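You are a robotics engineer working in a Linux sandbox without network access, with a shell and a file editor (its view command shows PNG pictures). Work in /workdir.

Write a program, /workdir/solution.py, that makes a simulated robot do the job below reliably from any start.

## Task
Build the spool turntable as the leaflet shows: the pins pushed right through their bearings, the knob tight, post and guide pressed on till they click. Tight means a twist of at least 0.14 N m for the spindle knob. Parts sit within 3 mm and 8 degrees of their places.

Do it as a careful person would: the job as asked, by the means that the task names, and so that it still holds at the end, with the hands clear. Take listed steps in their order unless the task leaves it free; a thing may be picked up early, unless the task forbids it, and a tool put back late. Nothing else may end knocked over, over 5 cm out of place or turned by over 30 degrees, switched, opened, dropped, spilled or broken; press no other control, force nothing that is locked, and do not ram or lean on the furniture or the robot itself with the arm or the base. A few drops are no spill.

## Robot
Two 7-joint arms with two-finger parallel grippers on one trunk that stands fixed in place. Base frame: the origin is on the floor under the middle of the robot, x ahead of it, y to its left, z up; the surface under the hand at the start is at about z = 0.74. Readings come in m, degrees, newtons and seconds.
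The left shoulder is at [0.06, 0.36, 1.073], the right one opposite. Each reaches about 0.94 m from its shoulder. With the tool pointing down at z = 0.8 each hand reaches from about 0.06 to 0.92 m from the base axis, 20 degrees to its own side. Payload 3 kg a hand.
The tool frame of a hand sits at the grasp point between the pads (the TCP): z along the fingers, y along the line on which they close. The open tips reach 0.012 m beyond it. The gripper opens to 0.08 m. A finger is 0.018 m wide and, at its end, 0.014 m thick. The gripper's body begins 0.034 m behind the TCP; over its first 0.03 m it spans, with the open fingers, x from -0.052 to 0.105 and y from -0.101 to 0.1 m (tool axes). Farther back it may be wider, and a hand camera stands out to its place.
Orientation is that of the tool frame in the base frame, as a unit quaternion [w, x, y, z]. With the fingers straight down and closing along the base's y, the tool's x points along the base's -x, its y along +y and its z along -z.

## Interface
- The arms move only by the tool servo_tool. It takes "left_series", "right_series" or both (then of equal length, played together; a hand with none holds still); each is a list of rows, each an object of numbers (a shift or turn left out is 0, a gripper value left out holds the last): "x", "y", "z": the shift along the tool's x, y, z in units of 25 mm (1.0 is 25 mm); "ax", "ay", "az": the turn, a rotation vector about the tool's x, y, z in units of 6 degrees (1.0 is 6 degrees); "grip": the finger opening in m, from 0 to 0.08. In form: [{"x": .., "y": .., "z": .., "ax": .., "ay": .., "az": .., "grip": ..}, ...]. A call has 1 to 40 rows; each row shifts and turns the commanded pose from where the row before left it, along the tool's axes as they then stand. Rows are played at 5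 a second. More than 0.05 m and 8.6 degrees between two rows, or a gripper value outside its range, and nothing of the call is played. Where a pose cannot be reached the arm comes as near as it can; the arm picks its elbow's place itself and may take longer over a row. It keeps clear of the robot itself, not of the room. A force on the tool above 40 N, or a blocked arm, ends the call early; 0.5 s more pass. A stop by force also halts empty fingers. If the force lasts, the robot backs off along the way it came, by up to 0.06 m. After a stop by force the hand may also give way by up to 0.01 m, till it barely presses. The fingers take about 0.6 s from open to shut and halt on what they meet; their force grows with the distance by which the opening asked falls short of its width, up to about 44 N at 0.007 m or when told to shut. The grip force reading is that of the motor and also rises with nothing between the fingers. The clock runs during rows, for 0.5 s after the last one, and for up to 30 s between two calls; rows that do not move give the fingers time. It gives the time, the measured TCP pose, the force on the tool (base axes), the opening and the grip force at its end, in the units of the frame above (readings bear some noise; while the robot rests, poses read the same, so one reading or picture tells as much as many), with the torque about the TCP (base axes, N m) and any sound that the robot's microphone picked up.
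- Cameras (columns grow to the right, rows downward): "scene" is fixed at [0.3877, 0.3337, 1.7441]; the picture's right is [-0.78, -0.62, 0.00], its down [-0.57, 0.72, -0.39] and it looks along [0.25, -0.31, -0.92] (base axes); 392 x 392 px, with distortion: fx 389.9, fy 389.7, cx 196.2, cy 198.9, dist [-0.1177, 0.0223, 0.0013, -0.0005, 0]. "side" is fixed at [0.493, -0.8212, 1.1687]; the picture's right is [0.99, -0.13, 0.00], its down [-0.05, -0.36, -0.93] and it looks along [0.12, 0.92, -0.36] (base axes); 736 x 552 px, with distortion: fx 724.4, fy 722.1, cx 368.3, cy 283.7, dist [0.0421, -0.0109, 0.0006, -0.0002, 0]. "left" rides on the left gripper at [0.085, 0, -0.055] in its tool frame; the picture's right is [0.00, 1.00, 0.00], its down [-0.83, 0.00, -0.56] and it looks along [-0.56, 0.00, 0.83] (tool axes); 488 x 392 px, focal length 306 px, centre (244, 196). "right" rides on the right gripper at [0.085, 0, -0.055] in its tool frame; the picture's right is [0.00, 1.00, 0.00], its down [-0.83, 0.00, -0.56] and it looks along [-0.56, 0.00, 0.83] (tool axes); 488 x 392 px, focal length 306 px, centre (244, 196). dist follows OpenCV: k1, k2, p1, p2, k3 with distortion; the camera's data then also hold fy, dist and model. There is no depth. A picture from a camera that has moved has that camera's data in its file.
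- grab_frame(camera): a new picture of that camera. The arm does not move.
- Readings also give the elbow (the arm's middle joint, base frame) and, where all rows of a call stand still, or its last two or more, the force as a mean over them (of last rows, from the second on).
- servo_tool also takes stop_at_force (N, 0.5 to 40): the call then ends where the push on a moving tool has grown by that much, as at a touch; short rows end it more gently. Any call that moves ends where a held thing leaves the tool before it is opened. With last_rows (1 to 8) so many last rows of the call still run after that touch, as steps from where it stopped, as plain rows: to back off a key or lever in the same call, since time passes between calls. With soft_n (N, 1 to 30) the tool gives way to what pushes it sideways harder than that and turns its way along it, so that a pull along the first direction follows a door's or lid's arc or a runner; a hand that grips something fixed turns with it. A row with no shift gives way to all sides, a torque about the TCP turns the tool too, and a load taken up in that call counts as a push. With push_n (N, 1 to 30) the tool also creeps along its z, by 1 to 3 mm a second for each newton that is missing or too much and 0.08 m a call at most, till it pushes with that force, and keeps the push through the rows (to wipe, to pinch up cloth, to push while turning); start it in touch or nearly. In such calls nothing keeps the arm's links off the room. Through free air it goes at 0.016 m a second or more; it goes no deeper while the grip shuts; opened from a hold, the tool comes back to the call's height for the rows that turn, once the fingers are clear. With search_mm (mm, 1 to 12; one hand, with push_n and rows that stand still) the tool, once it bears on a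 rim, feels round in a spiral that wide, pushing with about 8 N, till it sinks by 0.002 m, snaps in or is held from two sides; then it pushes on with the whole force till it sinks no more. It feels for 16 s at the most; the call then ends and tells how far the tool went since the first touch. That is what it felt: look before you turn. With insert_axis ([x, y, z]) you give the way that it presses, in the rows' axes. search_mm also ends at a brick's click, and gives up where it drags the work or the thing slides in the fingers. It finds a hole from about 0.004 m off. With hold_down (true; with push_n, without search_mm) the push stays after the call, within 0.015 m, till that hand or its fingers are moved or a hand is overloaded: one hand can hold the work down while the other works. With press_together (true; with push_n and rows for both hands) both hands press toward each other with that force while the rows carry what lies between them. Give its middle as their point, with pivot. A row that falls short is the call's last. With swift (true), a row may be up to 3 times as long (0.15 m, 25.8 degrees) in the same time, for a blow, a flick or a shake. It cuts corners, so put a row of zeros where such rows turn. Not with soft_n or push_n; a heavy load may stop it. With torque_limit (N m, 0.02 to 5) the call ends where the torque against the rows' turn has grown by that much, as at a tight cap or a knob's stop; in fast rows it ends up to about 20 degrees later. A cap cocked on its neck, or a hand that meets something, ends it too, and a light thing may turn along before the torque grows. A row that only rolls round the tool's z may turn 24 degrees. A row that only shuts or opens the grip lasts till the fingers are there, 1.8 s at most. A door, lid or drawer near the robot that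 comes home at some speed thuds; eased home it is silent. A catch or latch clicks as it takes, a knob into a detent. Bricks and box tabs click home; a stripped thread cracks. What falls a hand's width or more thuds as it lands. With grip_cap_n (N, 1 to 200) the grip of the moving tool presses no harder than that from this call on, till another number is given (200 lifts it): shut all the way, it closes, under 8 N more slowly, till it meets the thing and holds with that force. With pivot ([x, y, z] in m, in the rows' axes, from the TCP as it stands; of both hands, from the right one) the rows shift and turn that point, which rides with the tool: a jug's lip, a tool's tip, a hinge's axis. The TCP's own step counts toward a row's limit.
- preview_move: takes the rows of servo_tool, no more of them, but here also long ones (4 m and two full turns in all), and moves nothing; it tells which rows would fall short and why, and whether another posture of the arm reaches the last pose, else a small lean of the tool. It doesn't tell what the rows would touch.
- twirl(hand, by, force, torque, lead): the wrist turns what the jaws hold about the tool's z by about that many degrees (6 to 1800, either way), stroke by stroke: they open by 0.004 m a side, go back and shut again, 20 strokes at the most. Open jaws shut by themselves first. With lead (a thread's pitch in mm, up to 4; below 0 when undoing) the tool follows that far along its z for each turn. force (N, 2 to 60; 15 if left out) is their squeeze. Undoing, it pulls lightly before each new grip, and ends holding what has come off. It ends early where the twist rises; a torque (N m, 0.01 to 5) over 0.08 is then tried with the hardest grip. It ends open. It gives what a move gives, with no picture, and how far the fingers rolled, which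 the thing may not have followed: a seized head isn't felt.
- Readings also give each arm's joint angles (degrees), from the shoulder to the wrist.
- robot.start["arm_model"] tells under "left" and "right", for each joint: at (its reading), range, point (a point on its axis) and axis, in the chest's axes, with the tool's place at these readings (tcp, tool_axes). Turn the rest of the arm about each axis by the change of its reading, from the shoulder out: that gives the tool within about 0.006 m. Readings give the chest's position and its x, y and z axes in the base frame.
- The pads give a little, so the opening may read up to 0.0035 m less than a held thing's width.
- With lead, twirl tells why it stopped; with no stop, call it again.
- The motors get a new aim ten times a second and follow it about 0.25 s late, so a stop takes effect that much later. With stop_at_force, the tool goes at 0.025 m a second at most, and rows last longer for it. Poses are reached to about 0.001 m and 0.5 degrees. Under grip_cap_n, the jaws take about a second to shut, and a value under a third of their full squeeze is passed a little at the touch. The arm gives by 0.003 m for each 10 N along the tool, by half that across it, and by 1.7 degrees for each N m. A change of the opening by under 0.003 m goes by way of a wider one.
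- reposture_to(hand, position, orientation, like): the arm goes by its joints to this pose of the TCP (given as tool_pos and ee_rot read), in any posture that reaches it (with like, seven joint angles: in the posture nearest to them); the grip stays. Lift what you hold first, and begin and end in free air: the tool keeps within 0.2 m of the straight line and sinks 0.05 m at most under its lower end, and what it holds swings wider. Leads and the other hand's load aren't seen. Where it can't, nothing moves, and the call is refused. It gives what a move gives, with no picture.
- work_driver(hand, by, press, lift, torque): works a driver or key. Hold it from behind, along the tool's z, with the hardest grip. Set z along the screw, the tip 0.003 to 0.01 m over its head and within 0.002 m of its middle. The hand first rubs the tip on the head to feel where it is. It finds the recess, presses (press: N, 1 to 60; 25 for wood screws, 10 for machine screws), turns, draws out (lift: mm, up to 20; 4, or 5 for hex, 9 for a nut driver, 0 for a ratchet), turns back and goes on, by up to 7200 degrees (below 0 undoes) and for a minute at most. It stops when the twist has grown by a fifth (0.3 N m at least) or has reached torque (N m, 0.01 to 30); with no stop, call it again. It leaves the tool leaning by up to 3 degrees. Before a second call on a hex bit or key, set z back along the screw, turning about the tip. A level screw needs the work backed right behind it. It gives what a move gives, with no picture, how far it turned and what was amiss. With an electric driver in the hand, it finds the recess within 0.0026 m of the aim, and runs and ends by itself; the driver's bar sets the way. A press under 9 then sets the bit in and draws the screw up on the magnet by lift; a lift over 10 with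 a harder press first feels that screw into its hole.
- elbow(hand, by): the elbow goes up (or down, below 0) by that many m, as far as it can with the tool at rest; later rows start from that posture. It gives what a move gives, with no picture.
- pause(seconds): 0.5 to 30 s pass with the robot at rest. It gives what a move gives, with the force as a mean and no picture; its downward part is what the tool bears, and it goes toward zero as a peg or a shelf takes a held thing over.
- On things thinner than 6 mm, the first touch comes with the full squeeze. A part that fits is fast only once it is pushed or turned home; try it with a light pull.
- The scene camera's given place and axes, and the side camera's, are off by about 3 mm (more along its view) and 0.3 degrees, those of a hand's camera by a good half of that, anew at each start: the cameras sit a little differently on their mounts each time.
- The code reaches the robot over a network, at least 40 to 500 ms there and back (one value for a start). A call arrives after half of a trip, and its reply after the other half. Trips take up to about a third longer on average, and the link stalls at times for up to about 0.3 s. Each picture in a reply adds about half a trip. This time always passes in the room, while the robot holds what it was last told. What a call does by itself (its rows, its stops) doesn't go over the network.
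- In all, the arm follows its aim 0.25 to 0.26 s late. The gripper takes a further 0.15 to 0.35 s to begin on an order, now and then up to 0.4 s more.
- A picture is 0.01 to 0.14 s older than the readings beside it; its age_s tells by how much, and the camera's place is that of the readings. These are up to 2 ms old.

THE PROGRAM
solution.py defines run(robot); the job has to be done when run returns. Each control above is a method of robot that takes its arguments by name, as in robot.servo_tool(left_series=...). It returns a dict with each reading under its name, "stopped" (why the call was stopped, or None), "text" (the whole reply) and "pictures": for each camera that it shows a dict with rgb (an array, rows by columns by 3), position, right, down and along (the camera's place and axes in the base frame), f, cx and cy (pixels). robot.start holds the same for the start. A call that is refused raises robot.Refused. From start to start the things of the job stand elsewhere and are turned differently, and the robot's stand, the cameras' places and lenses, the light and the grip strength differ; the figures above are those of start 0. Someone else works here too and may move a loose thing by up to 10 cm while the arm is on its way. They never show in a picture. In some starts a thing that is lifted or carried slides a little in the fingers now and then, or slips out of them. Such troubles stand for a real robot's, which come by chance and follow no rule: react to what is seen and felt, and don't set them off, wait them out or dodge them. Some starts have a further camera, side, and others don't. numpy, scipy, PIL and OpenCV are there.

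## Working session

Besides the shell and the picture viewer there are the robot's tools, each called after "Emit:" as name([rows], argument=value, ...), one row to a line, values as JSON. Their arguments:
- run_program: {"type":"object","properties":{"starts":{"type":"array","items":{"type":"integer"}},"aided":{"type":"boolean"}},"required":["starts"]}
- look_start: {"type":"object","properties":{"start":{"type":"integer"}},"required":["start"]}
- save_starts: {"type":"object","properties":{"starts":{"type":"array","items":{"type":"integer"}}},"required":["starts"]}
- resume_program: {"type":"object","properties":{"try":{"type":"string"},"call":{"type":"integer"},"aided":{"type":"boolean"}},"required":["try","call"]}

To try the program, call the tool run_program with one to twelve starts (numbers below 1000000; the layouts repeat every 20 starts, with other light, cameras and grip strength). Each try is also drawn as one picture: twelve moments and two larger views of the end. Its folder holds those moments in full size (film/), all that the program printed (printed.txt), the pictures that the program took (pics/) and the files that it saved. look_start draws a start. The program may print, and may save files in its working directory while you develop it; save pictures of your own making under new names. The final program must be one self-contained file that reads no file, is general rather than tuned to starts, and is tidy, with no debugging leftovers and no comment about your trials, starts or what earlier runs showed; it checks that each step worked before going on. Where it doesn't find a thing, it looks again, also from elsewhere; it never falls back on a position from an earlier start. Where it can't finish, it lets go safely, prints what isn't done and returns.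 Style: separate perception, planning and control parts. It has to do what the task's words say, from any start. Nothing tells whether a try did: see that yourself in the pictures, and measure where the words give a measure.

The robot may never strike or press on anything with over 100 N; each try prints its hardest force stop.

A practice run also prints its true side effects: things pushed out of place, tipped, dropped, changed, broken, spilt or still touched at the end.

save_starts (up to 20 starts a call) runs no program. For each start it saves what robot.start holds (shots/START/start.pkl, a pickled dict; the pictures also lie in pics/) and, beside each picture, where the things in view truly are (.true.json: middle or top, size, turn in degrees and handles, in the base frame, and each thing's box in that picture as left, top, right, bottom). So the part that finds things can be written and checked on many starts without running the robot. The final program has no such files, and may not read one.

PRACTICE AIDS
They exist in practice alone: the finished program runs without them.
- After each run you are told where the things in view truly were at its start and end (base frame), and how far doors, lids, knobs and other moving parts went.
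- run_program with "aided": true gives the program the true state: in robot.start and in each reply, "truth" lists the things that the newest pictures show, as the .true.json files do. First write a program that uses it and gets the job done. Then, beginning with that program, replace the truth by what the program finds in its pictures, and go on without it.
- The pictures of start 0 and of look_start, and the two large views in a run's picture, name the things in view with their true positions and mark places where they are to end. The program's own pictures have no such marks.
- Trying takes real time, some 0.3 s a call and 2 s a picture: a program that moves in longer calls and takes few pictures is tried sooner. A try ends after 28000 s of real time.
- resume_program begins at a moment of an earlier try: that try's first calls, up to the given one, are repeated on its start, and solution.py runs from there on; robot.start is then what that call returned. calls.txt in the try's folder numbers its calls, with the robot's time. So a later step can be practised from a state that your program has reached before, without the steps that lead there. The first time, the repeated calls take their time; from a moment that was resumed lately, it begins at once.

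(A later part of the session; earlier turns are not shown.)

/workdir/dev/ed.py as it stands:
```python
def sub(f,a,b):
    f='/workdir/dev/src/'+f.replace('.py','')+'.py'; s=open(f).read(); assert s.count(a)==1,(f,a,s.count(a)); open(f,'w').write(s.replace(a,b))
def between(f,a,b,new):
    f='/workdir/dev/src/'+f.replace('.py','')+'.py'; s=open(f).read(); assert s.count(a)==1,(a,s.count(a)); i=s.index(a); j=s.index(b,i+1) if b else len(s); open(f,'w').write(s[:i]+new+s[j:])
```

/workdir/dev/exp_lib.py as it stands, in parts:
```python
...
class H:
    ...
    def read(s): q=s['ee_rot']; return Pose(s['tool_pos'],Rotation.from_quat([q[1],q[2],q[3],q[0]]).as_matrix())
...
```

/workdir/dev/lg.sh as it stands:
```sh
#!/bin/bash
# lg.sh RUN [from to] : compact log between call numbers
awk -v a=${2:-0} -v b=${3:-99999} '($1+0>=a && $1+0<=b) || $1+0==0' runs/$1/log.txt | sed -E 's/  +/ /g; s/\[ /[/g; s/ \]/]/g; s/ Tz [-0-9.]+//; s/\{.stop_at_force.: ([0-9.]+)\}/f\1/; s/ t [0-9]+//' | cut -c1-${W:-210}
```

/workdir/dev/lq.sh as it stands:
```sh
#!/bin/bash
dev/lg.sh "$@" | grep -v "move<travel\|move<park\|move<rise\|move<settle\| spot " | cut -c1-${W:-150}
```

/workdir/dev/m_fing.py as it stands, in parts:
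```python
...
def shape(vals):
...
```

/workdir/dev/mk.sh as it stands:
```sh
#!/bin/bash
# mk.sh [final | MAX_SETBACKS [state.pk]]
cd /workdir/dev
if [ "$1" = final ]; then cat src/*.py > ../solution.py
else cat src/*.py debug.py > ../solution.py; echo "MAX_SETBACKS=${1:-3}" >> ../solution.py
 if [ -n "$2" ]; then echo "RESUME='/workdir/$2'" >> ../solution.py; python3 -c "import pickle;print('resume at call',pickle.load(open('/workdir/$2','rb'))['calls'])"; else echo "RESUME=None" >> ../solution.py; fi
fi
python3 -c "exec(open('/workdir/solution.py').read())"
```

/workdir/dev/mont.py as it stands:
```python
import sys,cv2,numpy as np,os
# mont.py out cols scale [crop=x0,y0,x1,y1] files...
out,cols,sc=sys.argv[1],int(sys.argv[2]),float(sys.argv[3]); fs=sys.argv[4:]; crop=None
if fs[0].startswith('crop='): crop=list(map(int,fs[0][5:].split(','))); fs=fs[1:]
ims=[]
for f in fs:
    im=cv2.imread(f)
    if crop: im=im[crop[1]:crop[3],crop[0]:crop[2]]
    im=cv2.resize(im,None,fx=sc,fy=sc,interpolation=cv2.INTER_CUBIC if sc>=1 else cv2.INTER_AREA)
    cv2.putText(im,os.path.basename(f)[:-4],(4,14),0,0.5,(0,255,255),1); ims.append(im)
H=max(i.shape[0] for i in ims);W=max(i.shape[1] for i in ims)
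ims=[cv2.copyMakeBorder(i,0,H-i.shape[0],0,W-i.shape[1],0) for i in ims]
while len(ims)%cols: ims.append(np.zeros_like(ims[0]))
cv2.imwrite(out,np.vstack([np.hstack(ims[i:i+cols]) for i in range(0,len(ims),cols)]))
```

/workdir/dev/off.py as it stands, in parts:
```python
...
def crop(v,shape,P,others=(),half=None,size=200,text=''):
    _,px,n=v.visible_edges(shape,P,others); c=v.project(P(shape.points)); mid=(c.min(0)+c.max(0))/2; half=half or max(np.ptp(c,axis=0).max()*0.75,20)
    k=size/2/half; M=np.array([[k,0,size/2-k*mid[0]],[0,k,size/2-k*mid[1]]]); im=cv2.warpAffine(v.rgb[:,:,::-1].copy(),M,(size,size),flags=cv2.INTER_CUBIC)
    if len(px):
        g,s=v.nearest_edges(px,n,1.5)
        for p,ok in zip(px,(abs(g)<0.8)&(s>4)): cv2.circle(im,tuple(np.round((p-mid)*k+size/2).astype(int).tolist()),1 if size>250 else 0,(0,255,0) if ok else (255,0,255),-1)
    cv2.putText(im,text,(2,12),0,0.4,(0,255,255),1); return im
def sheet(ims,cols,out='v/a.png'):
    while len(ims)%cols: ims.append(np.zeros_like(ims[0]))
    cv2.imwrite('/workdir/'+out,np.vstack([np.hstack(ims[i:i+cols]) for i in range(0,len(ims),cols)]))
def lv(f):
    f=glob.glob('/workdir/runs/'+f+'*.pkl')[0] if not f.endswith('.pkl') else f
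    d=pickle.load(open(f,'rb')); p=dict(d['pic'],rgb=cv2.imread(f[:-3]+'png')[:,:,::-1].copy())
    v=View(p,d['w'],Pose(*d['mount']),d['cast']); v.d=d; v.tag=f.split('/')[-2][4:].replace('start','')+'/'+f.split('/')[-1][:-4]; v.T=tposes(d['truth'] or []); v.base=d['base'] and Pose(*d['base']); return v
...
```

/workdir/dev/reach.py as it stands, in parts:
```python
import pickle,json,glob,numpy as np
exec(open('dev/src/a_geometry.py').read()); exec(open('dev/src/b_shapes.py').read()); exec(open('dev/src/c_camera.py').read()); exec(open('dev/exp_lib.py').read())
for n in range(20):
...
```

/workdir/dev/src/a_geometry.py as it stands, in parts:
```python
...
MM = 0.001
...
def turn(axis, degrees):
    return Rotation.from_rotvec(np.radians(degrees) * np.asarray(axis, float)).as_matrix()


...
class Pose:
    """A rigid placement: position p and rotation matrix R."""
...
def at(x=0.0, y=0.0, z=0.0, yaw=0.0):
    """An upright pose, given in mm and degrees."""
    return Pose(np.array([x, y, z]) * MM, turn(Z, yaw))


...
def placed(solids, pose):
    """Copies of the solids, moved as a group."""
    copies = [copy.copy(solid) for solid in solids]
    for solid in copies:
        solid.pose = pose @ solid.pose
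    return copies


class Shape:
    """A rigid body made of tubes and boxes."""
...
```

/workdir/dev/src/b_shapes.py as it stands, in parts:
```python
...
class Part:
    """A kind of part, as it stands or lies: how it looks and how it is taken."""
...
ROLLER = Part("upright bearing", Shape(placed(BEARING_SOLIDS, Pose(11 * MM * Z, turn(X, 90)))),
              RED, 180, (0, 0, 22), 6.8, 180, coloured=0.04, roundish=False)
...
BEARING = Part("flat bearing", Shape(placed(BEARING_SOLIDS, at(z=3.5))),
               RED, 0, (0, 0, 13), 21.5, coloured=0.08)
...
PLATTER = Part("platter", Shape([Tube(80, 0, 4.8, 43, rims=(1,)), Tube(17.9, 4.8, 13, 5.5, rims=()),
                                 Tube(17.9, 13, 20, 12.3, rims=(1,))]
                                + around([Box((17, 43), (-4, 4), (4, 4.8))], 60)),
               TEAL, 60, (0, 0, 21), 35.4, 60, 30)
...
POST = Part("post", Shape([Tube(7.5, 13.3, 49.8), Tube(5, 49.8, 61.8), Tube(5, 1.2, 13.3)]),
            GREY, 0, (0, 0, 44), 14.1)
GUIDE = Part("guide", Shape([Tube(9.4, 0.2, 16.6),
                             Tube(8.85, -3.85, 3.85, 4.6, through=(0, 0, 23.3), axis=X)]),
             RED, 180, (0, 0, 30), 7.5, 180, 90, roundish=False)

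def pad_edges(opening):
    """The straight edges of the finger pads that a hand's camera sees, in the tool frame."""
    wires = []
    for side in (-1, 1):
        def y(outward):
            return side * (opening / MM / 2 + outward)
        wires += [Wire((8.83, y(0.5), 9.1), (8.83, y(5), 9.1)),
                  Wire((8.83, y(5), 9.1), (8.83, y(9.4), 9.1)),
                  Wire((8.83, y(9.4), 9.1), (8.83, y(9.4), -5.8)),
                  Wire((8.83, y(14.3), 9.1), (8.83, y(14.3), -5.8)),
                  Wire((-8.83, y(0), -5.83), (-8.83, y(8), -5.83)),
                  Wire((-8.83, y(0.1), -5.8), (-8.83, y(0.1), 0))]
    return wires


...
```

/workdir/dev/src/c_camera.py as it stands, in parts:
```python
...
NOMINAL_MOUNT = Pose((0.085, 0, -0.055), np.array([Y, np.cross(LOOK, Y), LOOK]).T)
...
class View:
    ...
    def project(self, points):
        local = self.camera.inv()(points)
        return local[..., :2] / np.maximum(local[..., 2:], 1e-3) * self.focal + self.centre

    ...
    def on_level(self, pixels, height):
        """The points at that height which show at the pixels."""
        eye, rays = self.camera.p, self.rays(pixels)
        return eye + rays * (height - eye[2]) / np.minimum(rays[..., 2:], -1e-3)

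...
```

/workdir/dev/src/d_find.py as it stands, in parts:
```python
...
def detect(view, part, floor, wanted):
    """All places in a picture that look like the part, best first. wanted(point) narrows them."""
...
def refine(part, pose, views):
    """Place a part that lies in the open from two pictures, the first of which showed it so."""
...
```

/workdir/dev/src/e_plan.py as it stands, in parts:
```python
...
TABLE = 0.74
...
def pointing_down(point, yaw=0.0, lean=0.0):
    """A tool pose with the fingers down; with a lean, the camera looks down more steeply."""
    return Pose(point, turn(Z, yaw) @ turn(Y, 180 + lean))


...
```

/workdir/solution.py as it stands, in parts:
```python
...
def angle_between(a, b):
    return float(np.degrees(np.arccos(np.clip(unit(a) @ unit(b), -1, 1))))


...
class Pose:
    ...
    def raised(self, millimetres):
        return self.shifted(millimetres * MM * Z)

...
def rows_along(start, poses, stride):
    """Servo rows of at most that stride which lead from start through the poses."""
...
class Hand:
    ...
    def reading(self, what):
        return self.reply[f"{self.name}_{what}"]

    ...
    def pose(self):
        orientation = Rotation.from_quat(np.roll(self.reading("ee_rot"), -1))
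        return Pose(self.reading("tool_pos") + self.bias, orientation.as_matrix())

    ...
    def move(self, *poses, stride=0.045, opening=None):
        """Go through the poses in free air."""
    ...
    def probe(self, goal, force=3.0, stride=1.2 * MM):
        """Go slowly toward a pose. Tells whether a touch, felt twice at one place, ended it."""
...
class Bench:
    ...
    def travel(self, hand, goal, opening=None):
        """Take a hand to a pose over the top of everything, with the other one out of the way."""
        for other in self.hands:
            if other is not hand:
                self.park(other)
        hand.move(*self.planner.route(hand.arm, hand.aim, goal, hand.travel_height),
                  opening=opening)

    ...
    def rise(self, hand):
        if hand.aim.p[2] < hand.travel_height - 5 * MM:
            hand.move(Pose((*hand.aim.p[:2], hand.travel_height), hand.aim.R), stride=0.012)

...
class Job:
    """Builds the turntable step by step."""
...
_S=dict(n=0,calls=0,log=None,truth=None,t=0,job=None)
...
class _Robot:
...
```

```bash
cd /workdir; dev/lq.sh 027_start41 33 42; echo; W=260 dev/lq.sh 027_start51 44 54; echo; dev/lq.sh 027_start54 294 308; dev/lq.sh 027_start54 320 325;  dev/lq.sh 027_start54 386 396; echo; dev/lq.sh 027_start55 160 166
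```

```text
33 > l probe<reach_down 4 f3.0 [557.4 239.5 781.3]|-1 F [0.7 0.6 0.2] w 19.5 0 
35 settle err [0.5 -0.1 -0.1]
36 > l probe<reach_down 7 f3.0 [557.7 240.8 767.9]|-1 F [0.5 0.3 -0.7] w 19.5 0 
37 . l set_opening<grasp 1 [557.6 241. 767.7]|-1 F [0. 0.7 -0.1] w 8.9 1 
38 > l set_opening<grasp 1 STOP [557.8 241.3 767.9]|-1 F [0. -0.1 0.2] w 6.9 23 ['stopped in row 1 (left hand): the force on the tool passed its limit
41 held upright bearing [1.6 -0. 24.2] d [-0. -0. 2.8] [-0. 0. -0.] 0.85
41 follow [571.6 -12.4 739.7]|-89 d [0.2 0. 0.] 0.1 0.8

44 held upright bearing [0.3 0. 21.6] d [-0.1 -0. 0.] [0. 0. 0.] 0.9
44 follow [509.3 176.8 740.]|-140 d [0.1 0.1 0.] 0.0 0.71
47 settle err [-0.2 -0.1 0.8]
48 > l probe<sink 18 f3.0 STOP [518.4 123.6 791.5]|11 F [-0.1 -0.5 0.3] w 6.9 32 
49 > l probe<sink 12 f3.0 STOP [518.5 124.6 791.7]|11 F [-0.9 0.1 0.8] w 6.9 32 
50 > l probe<sink 12 f3.0 STOP [517.9 124.6 791.7]|11 F [0.3 -0.4 -0.7] w 6.9 32 
51 > l bear_down<sink 4 {'push_n': 6, 'search_mm': 3} STOP [515.8 127.5 781.8]|11 F [-0.8 0.3 1.1] w 6.9 33 ['the left tool went since the first touch: [-0.0025, 0.0018, 0.0001]', 'stopped in row 4 (left hand): the force on the tool passed its limit at 40 N (t
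52 . l move<lay_on 1 [516.2 127.6 781.8]|11 F [-0.7 -0.5 0.9] w 6.9 32 
53 . l set_opening<release 1 [516.2 126.7 782.1]|11 F [0.7 -0.2 0.2] w 15.7 0 

298 refine collar [588.8 -366.1 746.2]|0 0.67
300 take [588.9 -365.8 746.2]|0 d [0.1 0.3 -0.] 0.0 0.89
301 > r probe<reach_down 5 f3.0 [588.6 -364.8 775.2]|90 F [-0.4 0.3 -0.1] w 63.0 0 
304 settle err [0. 0.8 0.2]
305 > r probe<reach_down 8 f3.0 STOP [588.7 -365.2 765.]|90 F [0.5 0.6 -0.6] w 63.0 0 
306 > r probe<reach_down 2 f3.0 STOP [588.8 -365.1 765.]|90 F [-0.2 0. 0.5] w 63.0 0 
307 . r move<reach_down 1 [588.2 -365.6 766.3]|90 F [0.2 0.3 -1.1] w 63.0 0 
308 . r set_opening<take 1 [588.2 -365.5 766.4]|90 F [0.4 -0.5 -0.1] w 63.0 0 
308 SETBACK the jaws did not get hold of the collar
321 settle err [-0.5 0.3 1.2]
322 > r probe<reach_down 8 f3.0 STOP [586.9 -365.5 764.7]|75 F [0.5 0.5 -0.7] w 62.4 0 
323 > r probe<reach_down 2 f3.0 STOP [587.4 -365.6 764.7]|75 F [0.6 -0.4 -0.5] w 62.4 0 
324 . r move<reach_down 1 [587.6 -365.7 765.6]|75 F [1. -1. 0.6] w 62.4 0 
325 . r set_opening<take 1 [587.5 -365.7 765.5]|75 F [-0.5 -0.8 -0.1] w 62.4 0 
325 SETBACK the jaws did not get hold of the collar
388 settle err [1.4 1.1 -0.3]
389 > r probe<reach_down 7 f3.0 STOP [588.7 -366.3 764.7]|15 F [0. 0.3 0.9] w 62.6 0 
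390 > r probe<reach_down 2 f3.0 STOP [588.6 -366.5 764.7]|15 F [-1.1 0.9 0.3] w 62.6 0 
391 . r move<reach_down 1 [588.6 -366.5 764.7]|15 F [-0.2 -0.7 0.7] w 62.6 0 
392 . r set_opening<grasp 1 [588.6 -366.5 764.7]|15 F [0.3 0.7 -0.3] w 52.5 0 
393 . r set_opening<grasp 1 [588.5 -366.5 764.7]|15 F [0.2 0. -0.3] w 50.0 23 
396 held collar [-0.3 -0.1 18.3] d [-0. -0.1 0.] [-0. -0. -0.] 0.63
396 follow [652.2 43.8 740.]|180 d [0.2 0.3 -0.] 0.1 0.76

162 held pin [-2.5 0.1 14.3] d [0.1 0.1 0.] [0. 0. -0.] 0.57
162 follow [520.2 105.9 740.2]|-95 d [-0.2 -0. -0.] -0.1 0.66
164 > l probe<bring 5 f3.0 STOP [529.8 205.3 768.3]|-95 F [0.1 -0.2 0.4] w 13.1 32 
165 > l probe<bring 1 f3.0 STOP [529.9 205.3 768.3]|-95 F [-0.5 -0.6 -0.1] w 13.1 32 
165 SETBACK the hand met something on the way down
166 . l regroup<install 3 [529.9 205.3 768.3]|-95 F [-0.4 0. 0.7] w 13.1 32 
```

```bash
cd /workdir; python3 dev/mont.py v/a.png 3 0.9 $(ls runs/027_start54/{29[3-9],30[0-8]}*.png | head -3) $(ls runs/027_start46/{30[0-9],31[0-8]}*.png | tail -3)
```

```text
(no output)
```

View /workdir/v/a.png

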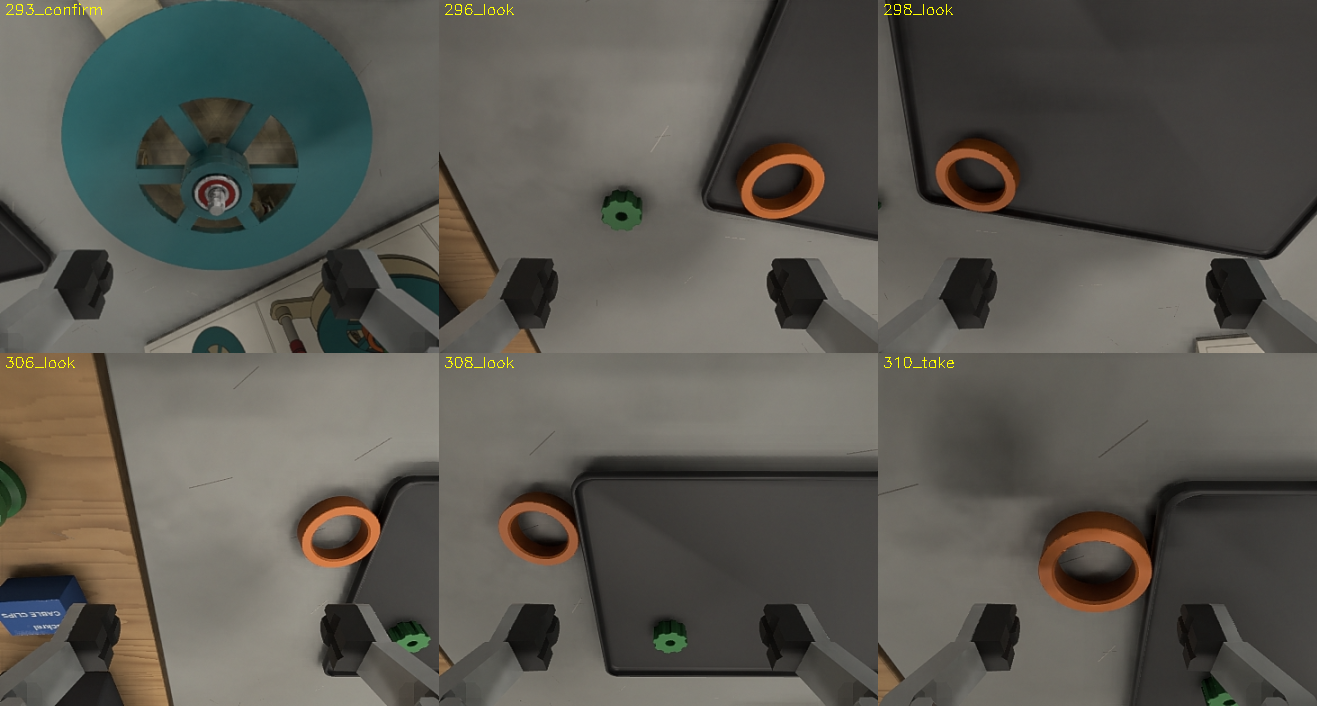

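```bash
cd /workdir; cat runs/024_start18/printed.txt | head; python3 - <<'E'
exec(open('dev/off.py').read())
for l in (20,-70):
    T=pointing_down((0,0,0),0,l); print(l,T.x,T.z,T(NOMINAL_MOUNT.p)/MM)
E
dev/lg.sh 024_start18 25 55 | grep probe | cut -c1-200; dev/lq.sh 027_start50 96 120
```

```text
20 tcp h 14.5 tilt 19.8
27 tcp h 14.9 tilt 26.9
-45 tcp h 14.8 tilt 44.9
-55 tcp h 14.0 tilt 54.8
-62 tcp h 13.6 tilt 62.0
-70 tcp h 12.3 tilt 70.1
20 [-0.94  0.    0.34] [-0.34  0.   -0.94] [-61.06   0.    80.75]
-70 [-0.34  0.   -0.94] [ 0.94  0.   -0.34] [-80.75   0.   -61.06]
29 > r probe<run 34 f3.0 STOP [330.3 -446.9 754.5]|-90 F [-0.1 -1.1 1.2] w 19.6 0 
30 > r probe<run 5 f3.0 STOP [330.4 -446.9 754.5]|-90 F [-1. -0.2 0.5] w 19.7 0 
33 > r probe<run 34 f3.0 STOP [331.2 -450. 754.9]|-90 F [-0.2 0.2 1.] w 19.6 0 
34 > r probe<run 5 f3.0 STOP [331.2 -450.1 754.9]|-90 F [0. -0.8 1.1] w 19.6 0 
37 > r probe<run 34 f3.0 STOP [330. -449.2 754.8]|-90 F [0.8 -0.4 0.8] w 19.7 0 
38 > r probe<run 5 f3.0 STOP [330. -449.2 754.8]|-90 F [-0.2 0.8 0.6] w 19.7 0 
41 > r probe<run 34 f3.0 STOP [330.2 -449.7 754.]|-90 F [0.6 -0.6 -0.1] w 19.7 0 
42 > r probe<run 5 f3.0 STOP [330.1 -449.6 754.]|-90 F [-0.1 0.2 1.6] w 19.7 0 
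45 > r probe<run 34 f3.0 STOP [328.8 -451. 753.6]|-90 F [0.9 0.4 0.5] w 19.7 0 
46 > r probe<run 5 f3.0 STOP [329. -450.8 753.6]|-90 F [-0.4 1.1 0.7] w 19.7 0 
49 > r probe<run 34 f3.0 STOP [330.6 -448.4 752.3]|-90 F [2.2 -1. -0.2] w 19.7 0 
50 > r probe<run 5 f3.0 STOP [330.6 -448.3 752.3]|-90 F [0.1 0.6 0.4] w 19.7 0 
96 . l set_opening<grasp 1 [702.4 335.6 767.7]|3 F [-0.8 -0.5 -0.2] w 8.9 0 
97 . l set_opening<grasp 1 [702.4 335.8 767.7]|3 F [0.3 1.5 0.2] w 7.2 31 
98 SETBACK stopped in row 8 (left hand): the held thing left the tool; the commanded pose is now the measured one
99 . l regroup<install 3 [701.8 335.6 836.5]|3 F [0.1 0.5 -0.7] w 0.0 24 
106 refine upright bearing [703. 352.7 748.5]|-37 0.33
112 refine upright bearing [654.9 220.5 743.7]|-137 0.3
118 refine upright bearing [707.7 358. 739.4]|145 0.38
120 take [707.5 358. 739.4]|145 d [-0.2 0.1 -0.] -0.0 0.55
```

```bash
cd /workdir; python3 - <<'E'
exec(open('dev/off.py').read())
ims=[]
for f in ['024_start13/259','024_start15/256','024_start4/261','024_start13/061','024_start13/079','024_start15/044','024_start15/062','024_start18/102','024_start4/070','027_start50/106']:
    fs=sorted(glob.glob('runs/'+f.split('/')[0]+'/*.pkl')); i=[k for k,x in enumerate(fs) if x.startswith('runs/'+f)][0]
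    for g in fs[i-1:i+1]:
        v=lv('/workdir/'+g); post=int(f[-3:])>200
        ts=[t for t in v.d['truth'] if (t['name'].endswith('post') if post else t['name'].endswith('bearing') and t['tilt']<60)]
        if not ts: continue
        t=min(ts,key=lambda t:np.linalg.norm(v.project(np.array(t['centre']))-v.centre))
        c=v.project(np.array(t['centre'])); half=70 if post else 45; k=150/half
        im=cv2.warpAffine(v.rgb[:,:,::-1].copy(),np.array([[k,0,150-k*c[0]],[0,k,150-k*c[1]]]),(300,300),flags=cv2.INTER_CUBIC)
        cv2.putText(im,f"{v.tag} {t['tilt']}",(2,12),0,.4,(0,255,255),1); ims.append(im)
        if post: print(t)
sheet(ims,5)
E
```

```text
{'name': 'guide post', 'centre': [0.645, 0.404, 0.754], 'size': [0.015, 0.015, 0.063], 'yaw': -49.0, 'tilt': 90, 'foot_top_z': [0.743, 0.764]}
{'name': 'guide post', 'centre': [0.645, 0.404, 0.754], 'size': [0.015, 0.015, 0.063], 'yaw': -49.0, 'tilt': 90, 'foot_top_z': [0.743, 0.764]}
{'name': 'guide post', 'centre': [0.483, 0.251, 0.754], 'size': [0.015, 0.015, 0.063], 'yaw': -92.0, 'tilt': 90, 'foot_top_z': [0.745, 0.763]}
{'name': 'guide post', 'centre': [0.483, 0.251, 0.754], 'size': [0.015, 0.015, 0.063], 'yaw': -92.0, 'tilt': 90, 'foot_top_z': [0.745, 0.763]}
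{'name': 'guide post', 'centre': [0.544, 0.432, 0.754], 'size': [0.015, 0.015, 0.063], 'yaw': -116.0, 'tilt': 90, 'foot_top_z': [0.744, 0.763]}
{'name': 'guide post', 'centre': [0.544, 0.432, 0.754], 'size': [0.015, 0.015, 0.063], 'yaw': -116.0, 'tilt': 90, 'foot_top_z': [0.744, 0.763]}
```

View /workdir/v/a.png

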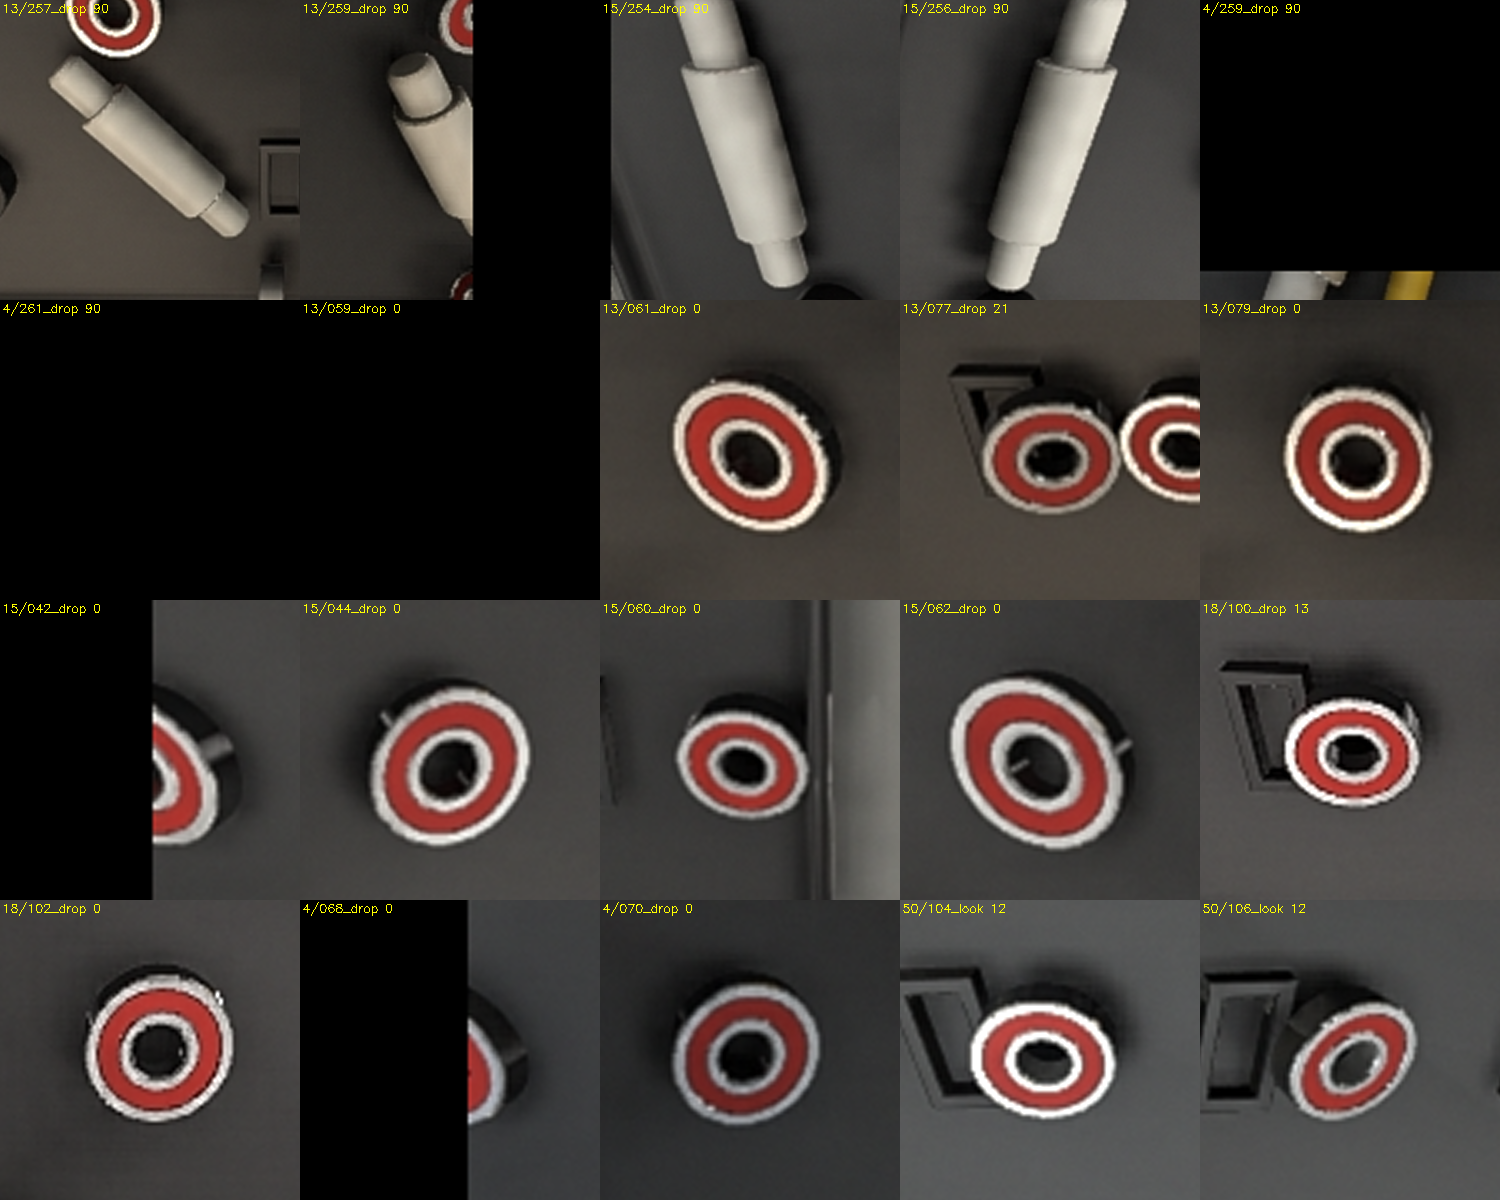

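```bash
cd /workdir; dev/mk.sh 12; cat >> solution.py <<'E'
def run(robot):
    _S['job']=j=Job(_Robot(robot)); b=j.bench; R,L=b.hands
    try:
        P=np.array([.531,.257,.766])
        for dx in (-52,-42,-34,-26,26,34,42,52,62,75):
            T=pointing_down(P+dx*MM*X); b.travel(L,T.raised(25),0.0); hit=L.probe(T,stride=3*MM); print(dx,hit,round(809-L.pose.p[2]/MM,1),end='; ')
        b.rise(L); print()
        for yaw,lean in ((-90,-27),(-90,55),(-90,62),(-90,70),(90,62),(90,70),(140,62),(-140,62)):
            T=pointing_down((.40,-.40,.74),yaw,lean); U=pointing_down(T.raised(120).p,yaw)
            b.travel(R,U,0.02)
            r=robot.preview_move(right_series=rows_along(R.aim,[T.raised(120),T.raised(15)],0.045)); print(yaw,lean,{k:str(v)[:330] for k,v in r.items() if k!='pictures'})
            try:
                R.move(T.raised(120)); R.probe(T,stride=3*MM)
                print('  tcp h',round(R.pose.p[2]/MM-740,1),'tilt',round(angle_between(R.pose.z,-Z),1),R.reading('joint angles')); R.move(T.raised(120),U)
            except Setback as e: print(e)
    except Exception: print(traceback.format_exc()[-300:])
E
```

```text
(no output)
```

Emit:
run_program(starts=[55], aided=true)

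```text
start 55: the program ran to its end; ended at 211 s after 71 calls; force stops 0; side effects: none; picture: runs/028_start55/film.png
truly, at the start (base frame, m): turntable base middle [0.518, 0.072, 0.772], turned -94.0 degrees; ball bearing middle [0.548, 0.451, 0.757], turned -5.0 degrees; axle pin middle [0.458, 0.459, 0.753], turned 175.0 degrees; ball bearing middle [0.543, 0.396, 0.757], turned -5.0 degrees; axle pin middle [0.453, 0.405, 0.753], turned 175.0 degrees; ball bearing middle [0.538, 0.341, 0.757], turned -5.0 degrees; axle pin middle [0.448, 0.35, 0.753], turned 175.0 degrees; spool platter middle [0.52, -0.185, 0.756], turned -79.0 degrees; ball bearing middle [0.488, 0.306, 0.749], turned -95.0 degrees; spool collar middle [0.534, -0.446, 0.747], turned 66.0 degrees; spindle knob middle [0.348, -0.188, 0.746], turned 66.0 degrees; guide post middle [0.531, 0.257, 0.777], turned -95.0 degrees; filament guide middle [0.402, 0.283, 0.762], turned -37.0 degrees; bearing tray middle [0.48, 0.357, 0.748], turned -95.0 degrees; platter tray middle [0.528, -0.23, 0.746], turned -79.0 degrees
truly, at the end (base frame, m): turntable base middle [0.518, 0.072, 0.772], turned -94.0 degrees; ball bearing middle [0.548, 0.451, 0.757], turned -5.0 degrees; axle pin middle [0.458, 0.459, 0.753], turned 175.0 degrees; ball bearing middle [0.543, 0.396, 0.757], turned -5.0 degrees; axle pin middle [0.453, 0.405, 0.753], turned 175.0 degrees; ball bearing middle [0.538, 0.341, 0.757], turned -5.0 degrees; axle pin middle [0.448, 0.35, 0.753], turned 175.0 degrees; spool platter middle [0.52, -0.185, 0.756], turned -79.0 degrees; ball bearing middle [0.488, 0.306, 0.749], turned -95.0 degrees; spool collar middle [0.534, -0.446, 0.747], turned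 66.0 degrees; spindle knob middle [0.348, -0.188, 0.746], turned 66.0 degrees; guide post middle [0.531, 0.257, 0.777], turned -95.0 degrees; filament guide middle [0.402, 0.283, 0.762], turned -37.0 degrees; platter tray middle [0.528, -0.23, 0.746], turned -79.0 degrees; printed pulley middle [0.398, -0.63, 0.753], turned -90.0 degrees; cable clip packet middle [0.498, -0.625, 0.753], turned -86.0 degrees
90 70 {'stopped': 'None', 'text': 'every row is in reach', 'every row is in reach': '', 'truth': "[{'name': 'turntable base', 'centre': [0.518, 0.072, 0.772], 'size': [0.216, 0.152, 0.065], 'yaw': -94.0, 'tilt': 0, 'foot_top_z': [0.74, 0.805]}, {'name': 'ball bearing', 'centre': [0.548, 0.451, 0.757], 'size': [0.022, 0.022, 0.007], 'yaw': -5.0, 'tilt': 90, 'foot_top_z': [0.745, 0.769]}, {'name': 'axle pin', 'centre': [0.458,"}
  tcp h 33.3 tilt 70.0 [-55.8, 35.5, 21.5, 138.9, 45.6, 65.5, 14.7]
90 62 {'stopped': 'None', 'text': 'every row is in reach', 'every row is in reach': '', 'truth': "[{'name': 'turntable base', 'centre': [0.518, 0.072, 0.772], 'size': [0.216, 0.152, 0.065], 'yaw': -94.0, 'tilt': 0, 'foot_top_z': [0.74, 0.805]}, {'name': 'ball bearing', 'centre': [0.548, 0.451, 0.757], 'size': [0.022, 0.022, 0.007], 'yaw': -5.0, 'tilt': 90, 'foot_top_z': [0.745, 0.769]}, {'name': 'axle pin', 'centre': [0.458,"}
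  tcp h 24.6 tilt 61.7 [-26.0, 37.2, 39.6, 144.6, -82.8, 84.9, -2.2]
90 70 {'stopped': 'None', 'text': 'every row is in reach', 'every row is in reach': '', 'truth': "[{'name': 'turntable base', 'centre': [0.518, 0.072, 0.772], 'size': [0.216, 0.152, 0.065], 'yaw': -94.0, 'tilt': 0, 'foot_top_z': [0.74, 0.805]}, {'name': 'ball bearing', 'centre': [0.548, 0.451, 0.757], 'size': [0.022, 0.022, 0.007], 'yaw': -5.0, 'tilt': 90, 'foot_top_z': [0.745, 0.769]}, {'name': 'axle pin', 'centre': [0.458,"}
  tcp h 33.6 tilt 69.9 [-23.4, 41.4, 40.2, 142.1, -82.1, 95.5, -0.2]
140 62 {'stopped': 'None', 'text': 'every row is in reach', 'every row is in reach': '', 'truth': "[{'name': 'turntable base', 'centre': [0.518, 0.072, 0.772], 'size': [0.216, 0.152, 0.065], 'yaw': -94.0, 'tilt': 0, 'foot_top_z': [0.74, 0.805]}, {'name': 'ball bearing', 'centre': [0.548, 0.451, 0.757], 'size': [0.022, 0.022, 0.007], 'yaw': -5.0, 'tilt': 90, 'foot_top_z': [0.745, 0.769]}, {'name': 'axle pin', 'centre': [0.458,"}
  tcp h 24.9 tilt 61.8 [12.2, 23.4, 0.7, 162.3, -129.1, 65.5, 4.8]
-140 62 {'stopped': 'None', 'text': 'every row is in reach', 'every row is in reach': '', 'truth': "[{'name': 'turntable base', 'centre': [0.518, 0.072, 0.772], 'size': [0.216, 0.152, 0.065], 'yaw': -94.0, 'tilt': 0, 'foot_top_z': [0.74, 0.805]}, {'name': 'ball bearing', 'centre': [0.548, 0.451, 0.757], 'size': [0.022, 0.022, 0.007], 'yaw': -5.0, 'tilt': 90, 'foot_top_z': [0.745, 0.769]}, {'name': 'axle pin', 'centre': [0.458,"}
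  tcp h 24.6 tilt 61.8 [-44.7, 25.1, 13.2, 157.9, 110.1, 57.4, -4.7]
```

```bash
cd /workdir; cut -c1-200 runs/028_start55/printed.txt | sed "s/, 'every row is in reach': .*//" | head -9; python3 - <<'E'
import pickle
s=pickle.load(open('/workdir/shots/0/start.pkl','rb')); print(s['arm_model']['right']['range'], s['arm_model']['left']['range'])
E
```

```text
-52 False 42.4; -42 False 41.9; -34 False 43.8; -26 False 42.8; 26 False 43.4; 34 False 43.4; 42 False 42.5; 52 False 41.2; 62 False 41.6; 75 False 41.7; 
-90 -27 {'stopped': 'None', 'text': 'every row is in reach'
  tcp h 15.1 tilt 27.2 [-114.2, -35.8, 131.6, 161.1, 12.2, 4.1, 98.7]
-90 55 {'stopped': 'None', 'text': 'every row is in reach'
  tcp h 16.5 tilt 54.7 [-56.2, 31.2, 27.3, 144.8, 45.7, 48.1, 17.7]
-90 62 {'stopped': 'None', 'text': 'every row is in reach'
  tcp h 24.6 tilt 61.8 [-55.9, 32.9, 24.6, 142.1, 45.8, 56.4, 16.3]
-90 70 {'stopped': 'None', 'text': 'every row is in reach'
  tcp h 33.3 tilt 70.0 [-55.8, 35.5, 21.5, 138.9, 45.6, 65.5, 14.7]
[[-164.0, 164.0], [-99.0, 99.0], [-164.0, 164.0], [6.0, 174.0], [-164.0, 164.0], [-33.0, 179.0], [-209.0, 119.0]] [[-164.0, 164.0], [-99.0, 99.0], [-164.0, 164.0], [6.0, 174.0], [-164.0, 164.0], [-33.0, 179.0], [-209.0, 119.0]]
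```

```bash
cd /workdir; grep -h "DROP" runs/024_start*/log.txt | awk '{print}' | grep -v "tilt 0$" | grep -v "pin" | head -30; for s in 4 13 15 18; do grep "DROP platter" runs/024_start$s/log.txt | sed "s/^/$s /"; done; cat dev/t_pair.py; ls runs/022_start15/*.png | xargs -n1 basename | tr '\n' ' ' | cut -c150-420
```

```text
43 DROP upright bearing dist 38 z 17 tilt 90
61 DROP upright bearing dist 27 z 9 tilt 180
79 DROP upright bearing dist 9 z 13 tilt 21
259 DROP post dist 51 z 14 tilt 90
44 DROP upright bearing dist 38 z 12 tilt 168
82 DROP upright bearing dist 0 z 17 tilt 90
256 DROP post dist 50 z 14 tilt 90
70 DROP upright bearing dist 1 z 17 tilt 90
86 DROP upright bearing dist 3 z 17 tilt 90
102 DROP upright bearing dist 12 z 12 tilt 13
174 DROP platter dist 3 z 20 tilt 3
53 DROP upright bearing dist 0 z 17 tilt 90
70 DROP upright bearing dist 28 z 9 tilt 180
86 DROP upright bearing dist 24 z 17 tilt 90
261 DROP post dist 130 z 14 tilt 90
4 155 DROP platter dist 1 z 16 tilt 0
4 171 DROP platter dist 2 z 16 tilt 0
13 151 DROP platter dist 1 z 16 tilt 0
13 169 DROP platter dist 1 z 16 tilt 0
15 151 DROP platter dist 1 z 16 tilt 0
15 168 DROP platter dist 1 z 16 tilt 0
18 174 DROP platter dist 3 z 20 tilt 3
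exec(open('dev/off.py').read())
import re
kinds=sys.argv[1:]; R={}
for lf in sorted(glob.glob('runs/019_*/log.txt')+glob.glob('runs/02[12]_*/log.txt')):
    d=lf[5:-8]; looks=sorted(int(f.split('/')[-1].split('_')[0]) for f in glob.glob(f'runs/{d}/*_look.pkl'))
    for l in open(lf):
        m=re.match(r'(\d+) +refine ([a-z ]+) \[',l)
        if not m or KEY[m[2]] not in kinds or (d=='022_start15' and int(m[1])>150): continue
        i=looks.index(int(m[1])); vs=[lv(f'{d}/{n:03d}_') for n in looks[i-1:i+1]]; k=KEY[m[2]]; part=PARTS[k]
        aim=np.array(re.search(r'\[(.*?)\]',l)[1].split(),float)*MM
        if k not in vs[1].T or k not in vs[0].T: continue
        T=min(vs[1].T[k],key=lambda P:np.linalg.norm(P.p-aim))
        if np.linalg.norm((T.p-aim)[:2])>.02 or min(P.gap(T)[0] for P in vs[0].T[k])>.002: continue
        t=time.time()
        F=[s for s in detect(vs[0],part,TABLE+3*MM,lambda p:np.linalg.norm((p-T.p)[:2])<.04) if s.score>.25]
        s=refine(part,F[0].pose,vs) if F else Sighting(Pose(),0)
        e=(s.pose.p-T.p)/MM; ok=s.score>.36 and np.linalg.norm(e)<3.5
        R.setdefault(k,[]).append([ok,*e,s.score,wrap(s.pose.yaw-T.yaw,part.period or 1e-3),time.time()-t])
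        if not ok: print('  bad',vs[1].tag,k,len(F),F and round(F[0].score,2),e.round(1),round(s.score,2))
for k,r in R.items():
    r=np.array(r); g=r[r[:,0]>0]; print(k,len(g),'/',len(r),'mean',g[:,1:4].mean(0),'sd',g[:,1:4].std(0),'score',np.percentile(g[:,4],(0,10,50)),'yaw sd',g[:,5].std().round(1),'t',r[:,6].mean().round(1))
ound.png 020_look_round.png 022_look_round.png 024_look_round.png 026_locate_base.png 028_look.png 030_look.png 032_take.png 043_locate_base.png 045_look.png 047_look.png 049_look.png 051_look.png 053_take.png 063_bring.png 067_bring.png 078_confirm.png 080_look.png 082_
```

```bash
cd /workdir; cp -r dev/src dev/src_027; python3 - <<'E'
exec(open('dev/ed.py').read())
sub('b_shapes','''

def pad_edges''','''


def on_its_side(part, radius, waist, period):
    """A part that has toppled toward -x. It is taken at what was the height waist (mm)."""
    pose = Pose(radius * MM * Z, turn(Y, -90)) @ at(z=-waist)
    return Part(part.name, Shape(placed(part.shape.solids, pose)), part.colour, period,
                (0, 0, 14.5), 2 * radius - 0.6, 360 if period == 360 else 180, roundish=False)


FALLEN = {ROLLER: replace(BEARING, name=ROLLER.name), POST: on_its_side(POST, 7.5, 31.5, 180),
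          GUIDE: on_its_side(GUIDE, 9.4, 12, 360)}


def pad_edges''')
E
cat > dev/t_fall.py <<'E'
exec(open('dev/off.py').read())
ims=[]
for f,part in [('024_start13/061',ROLLER),('024_start13/079',ROLLER),('024_start15/044',ROLLER),('024_start18/102',ROLLER),('024_start4/070',ROLLER),('027_start50/106',ROLLER),('027_start50/118',ROLLER),('024_start13/043',ROLLER),('024_start4/086',ROLLER),('024_start13/259',POST),('024_start15/256',POST),('024_start18/174',PLATTER)]:
    fs=sorted(glob.glob('runs/'+f.split('/')[0]+'/*.pkl')); i=[k for k,x in enumerate(fs) if x.startswith('runs/'+f)][0]
    vs=[lv('/workdir/'+g) for g in fs[i-1:i+1]]; mid=np.mean([v.on_level(v.centre,.745) for v in vs],0)
    t=min((t for v in vs for t in v.d['truth'] if t['name'].endswith(part.name.split()[-1])),key=lambda t:np.linalg.norm(np.array(t['centre'])-mid)); c=np.array(t['centre'])
    vs.sort(key=lambda v:np.linalg.norm(v.project(c)-v.centre))
    out=f"{f} tilt {t['tilt']}"
    for form in [part]+([FALLEN[part]] if part in FALLEN else []):
        t0=time.time(); F=detect(vs[0],form,TABLE+3*MM,lambda p:np.linalg.norm((p-c)[:2])<.04)
        if not F: out+=' | none'; continue
        s=refine(form,F[0].pose,vs); out+=f" | det {F[0].score:.2f} ref {s.score:.2f} tilt {angle_between(s.pose.z,Z):.0f} e {((s.pose(form.shape.middle)-c)/MM).round(1)} {time.time()-t0:.0f}s"
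    ims+=[crop(v,form.shape,s.pose,size=230,text=f) for v in vs]
    print(out)
sheet(ims,6)
E
OMP_NUM_THREADS=1 python3 dev/t_fall.py
```

```text
024_start13/061 tilt 180 | det 0.42 ref 0.35 tilt 0 e [-1.   2.4  9.5] 1s | det 0.80 ref 0.83 tilt 0 e [0.4 0.8 0.6] 0s
024_start13/079 tilt 21 | det 0.42 ref 0.32 tilt 0 e [ 7.6 18.2 -8.5] 1s | det 0.85 ref 0.82 tilt 0 e [ 0.4 22.9 -3.5] 0s
024_start15/044 tilt 168 | det 0.50 ref 0.32 tilt 0 e [ 8.6  6.8 -2.8] 1s | det 0.48 ref 0.52 tilt 0 e [ 2.5 -0.5 -1.7] 0s
024_start18/102 tilt 13 | det 0.33 ref 0.31 tilt 0 e [2.2 0.4 1.9] 1s | det 0.54 ref 0.49 tilt 0 e [ 0.2  0.4 -2.2] 0s
024_start4/070 tilt 180 | det 0.51 ref 0.31 tilt 0 e [-1.5 -0.   8.9] 1s | det 0.86 ref 0.82 tilt 0 e [-0.1 -1.2  0.3] 0s
027_start50/106 tilt 12 | det 0.30 ref 0.33 tilt 0 e [-0.  -0.3  7.5] 1s | det 0.56 ref 0.56 tilt 0 e [ 1.2 -1.1 -1.4] 0s
027_start50/118 tilt 12 | det 0.38 ref 0.38 tilt 0 e [4. 4. 0.] 1s | det 0.47 ref 0.54 tilt 0 e [ 1.3 -0.7 -2. ] 0s
024_start13/043 tilt 90 | det 0.59 ref 0.61 tilt 0 e [1.  1.5 0.1] 1s | det 0.28 ref 0.00 tilt 0 e [10.8  9.2 -8. ] 0s
024_start4/086 tilt 90 | det 0.64 ref 0.63 tilt 0 e [ 0.  -0.1  0.6] 1s | det 0.26 ref 0.25 tilt 0 e [ 4.1 -0.2 -3.2] 0s
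024_start13/259 tilt 90 | det 0.27 ref 0.14 tilt 0 e [-21.7 -19.2  28.5] 1s | det 0.55 ref 0.47 tilt 0 e [ 0.9  1.2 -0.7] 2s
024_start15/256 tilt 90 | det 0.21 ref 0.09 tilt 0 e [36.5 -9.5 14.4] 1s | det 0.47 ref 0.50 tilt 0 e [ 0.7 -0.4 -0.1] 3s
024_start18/174 tilt 3 | det 0.40 ref 0.43 tilt 0 e [-0.2 -0.3 -0.2] 2s
```

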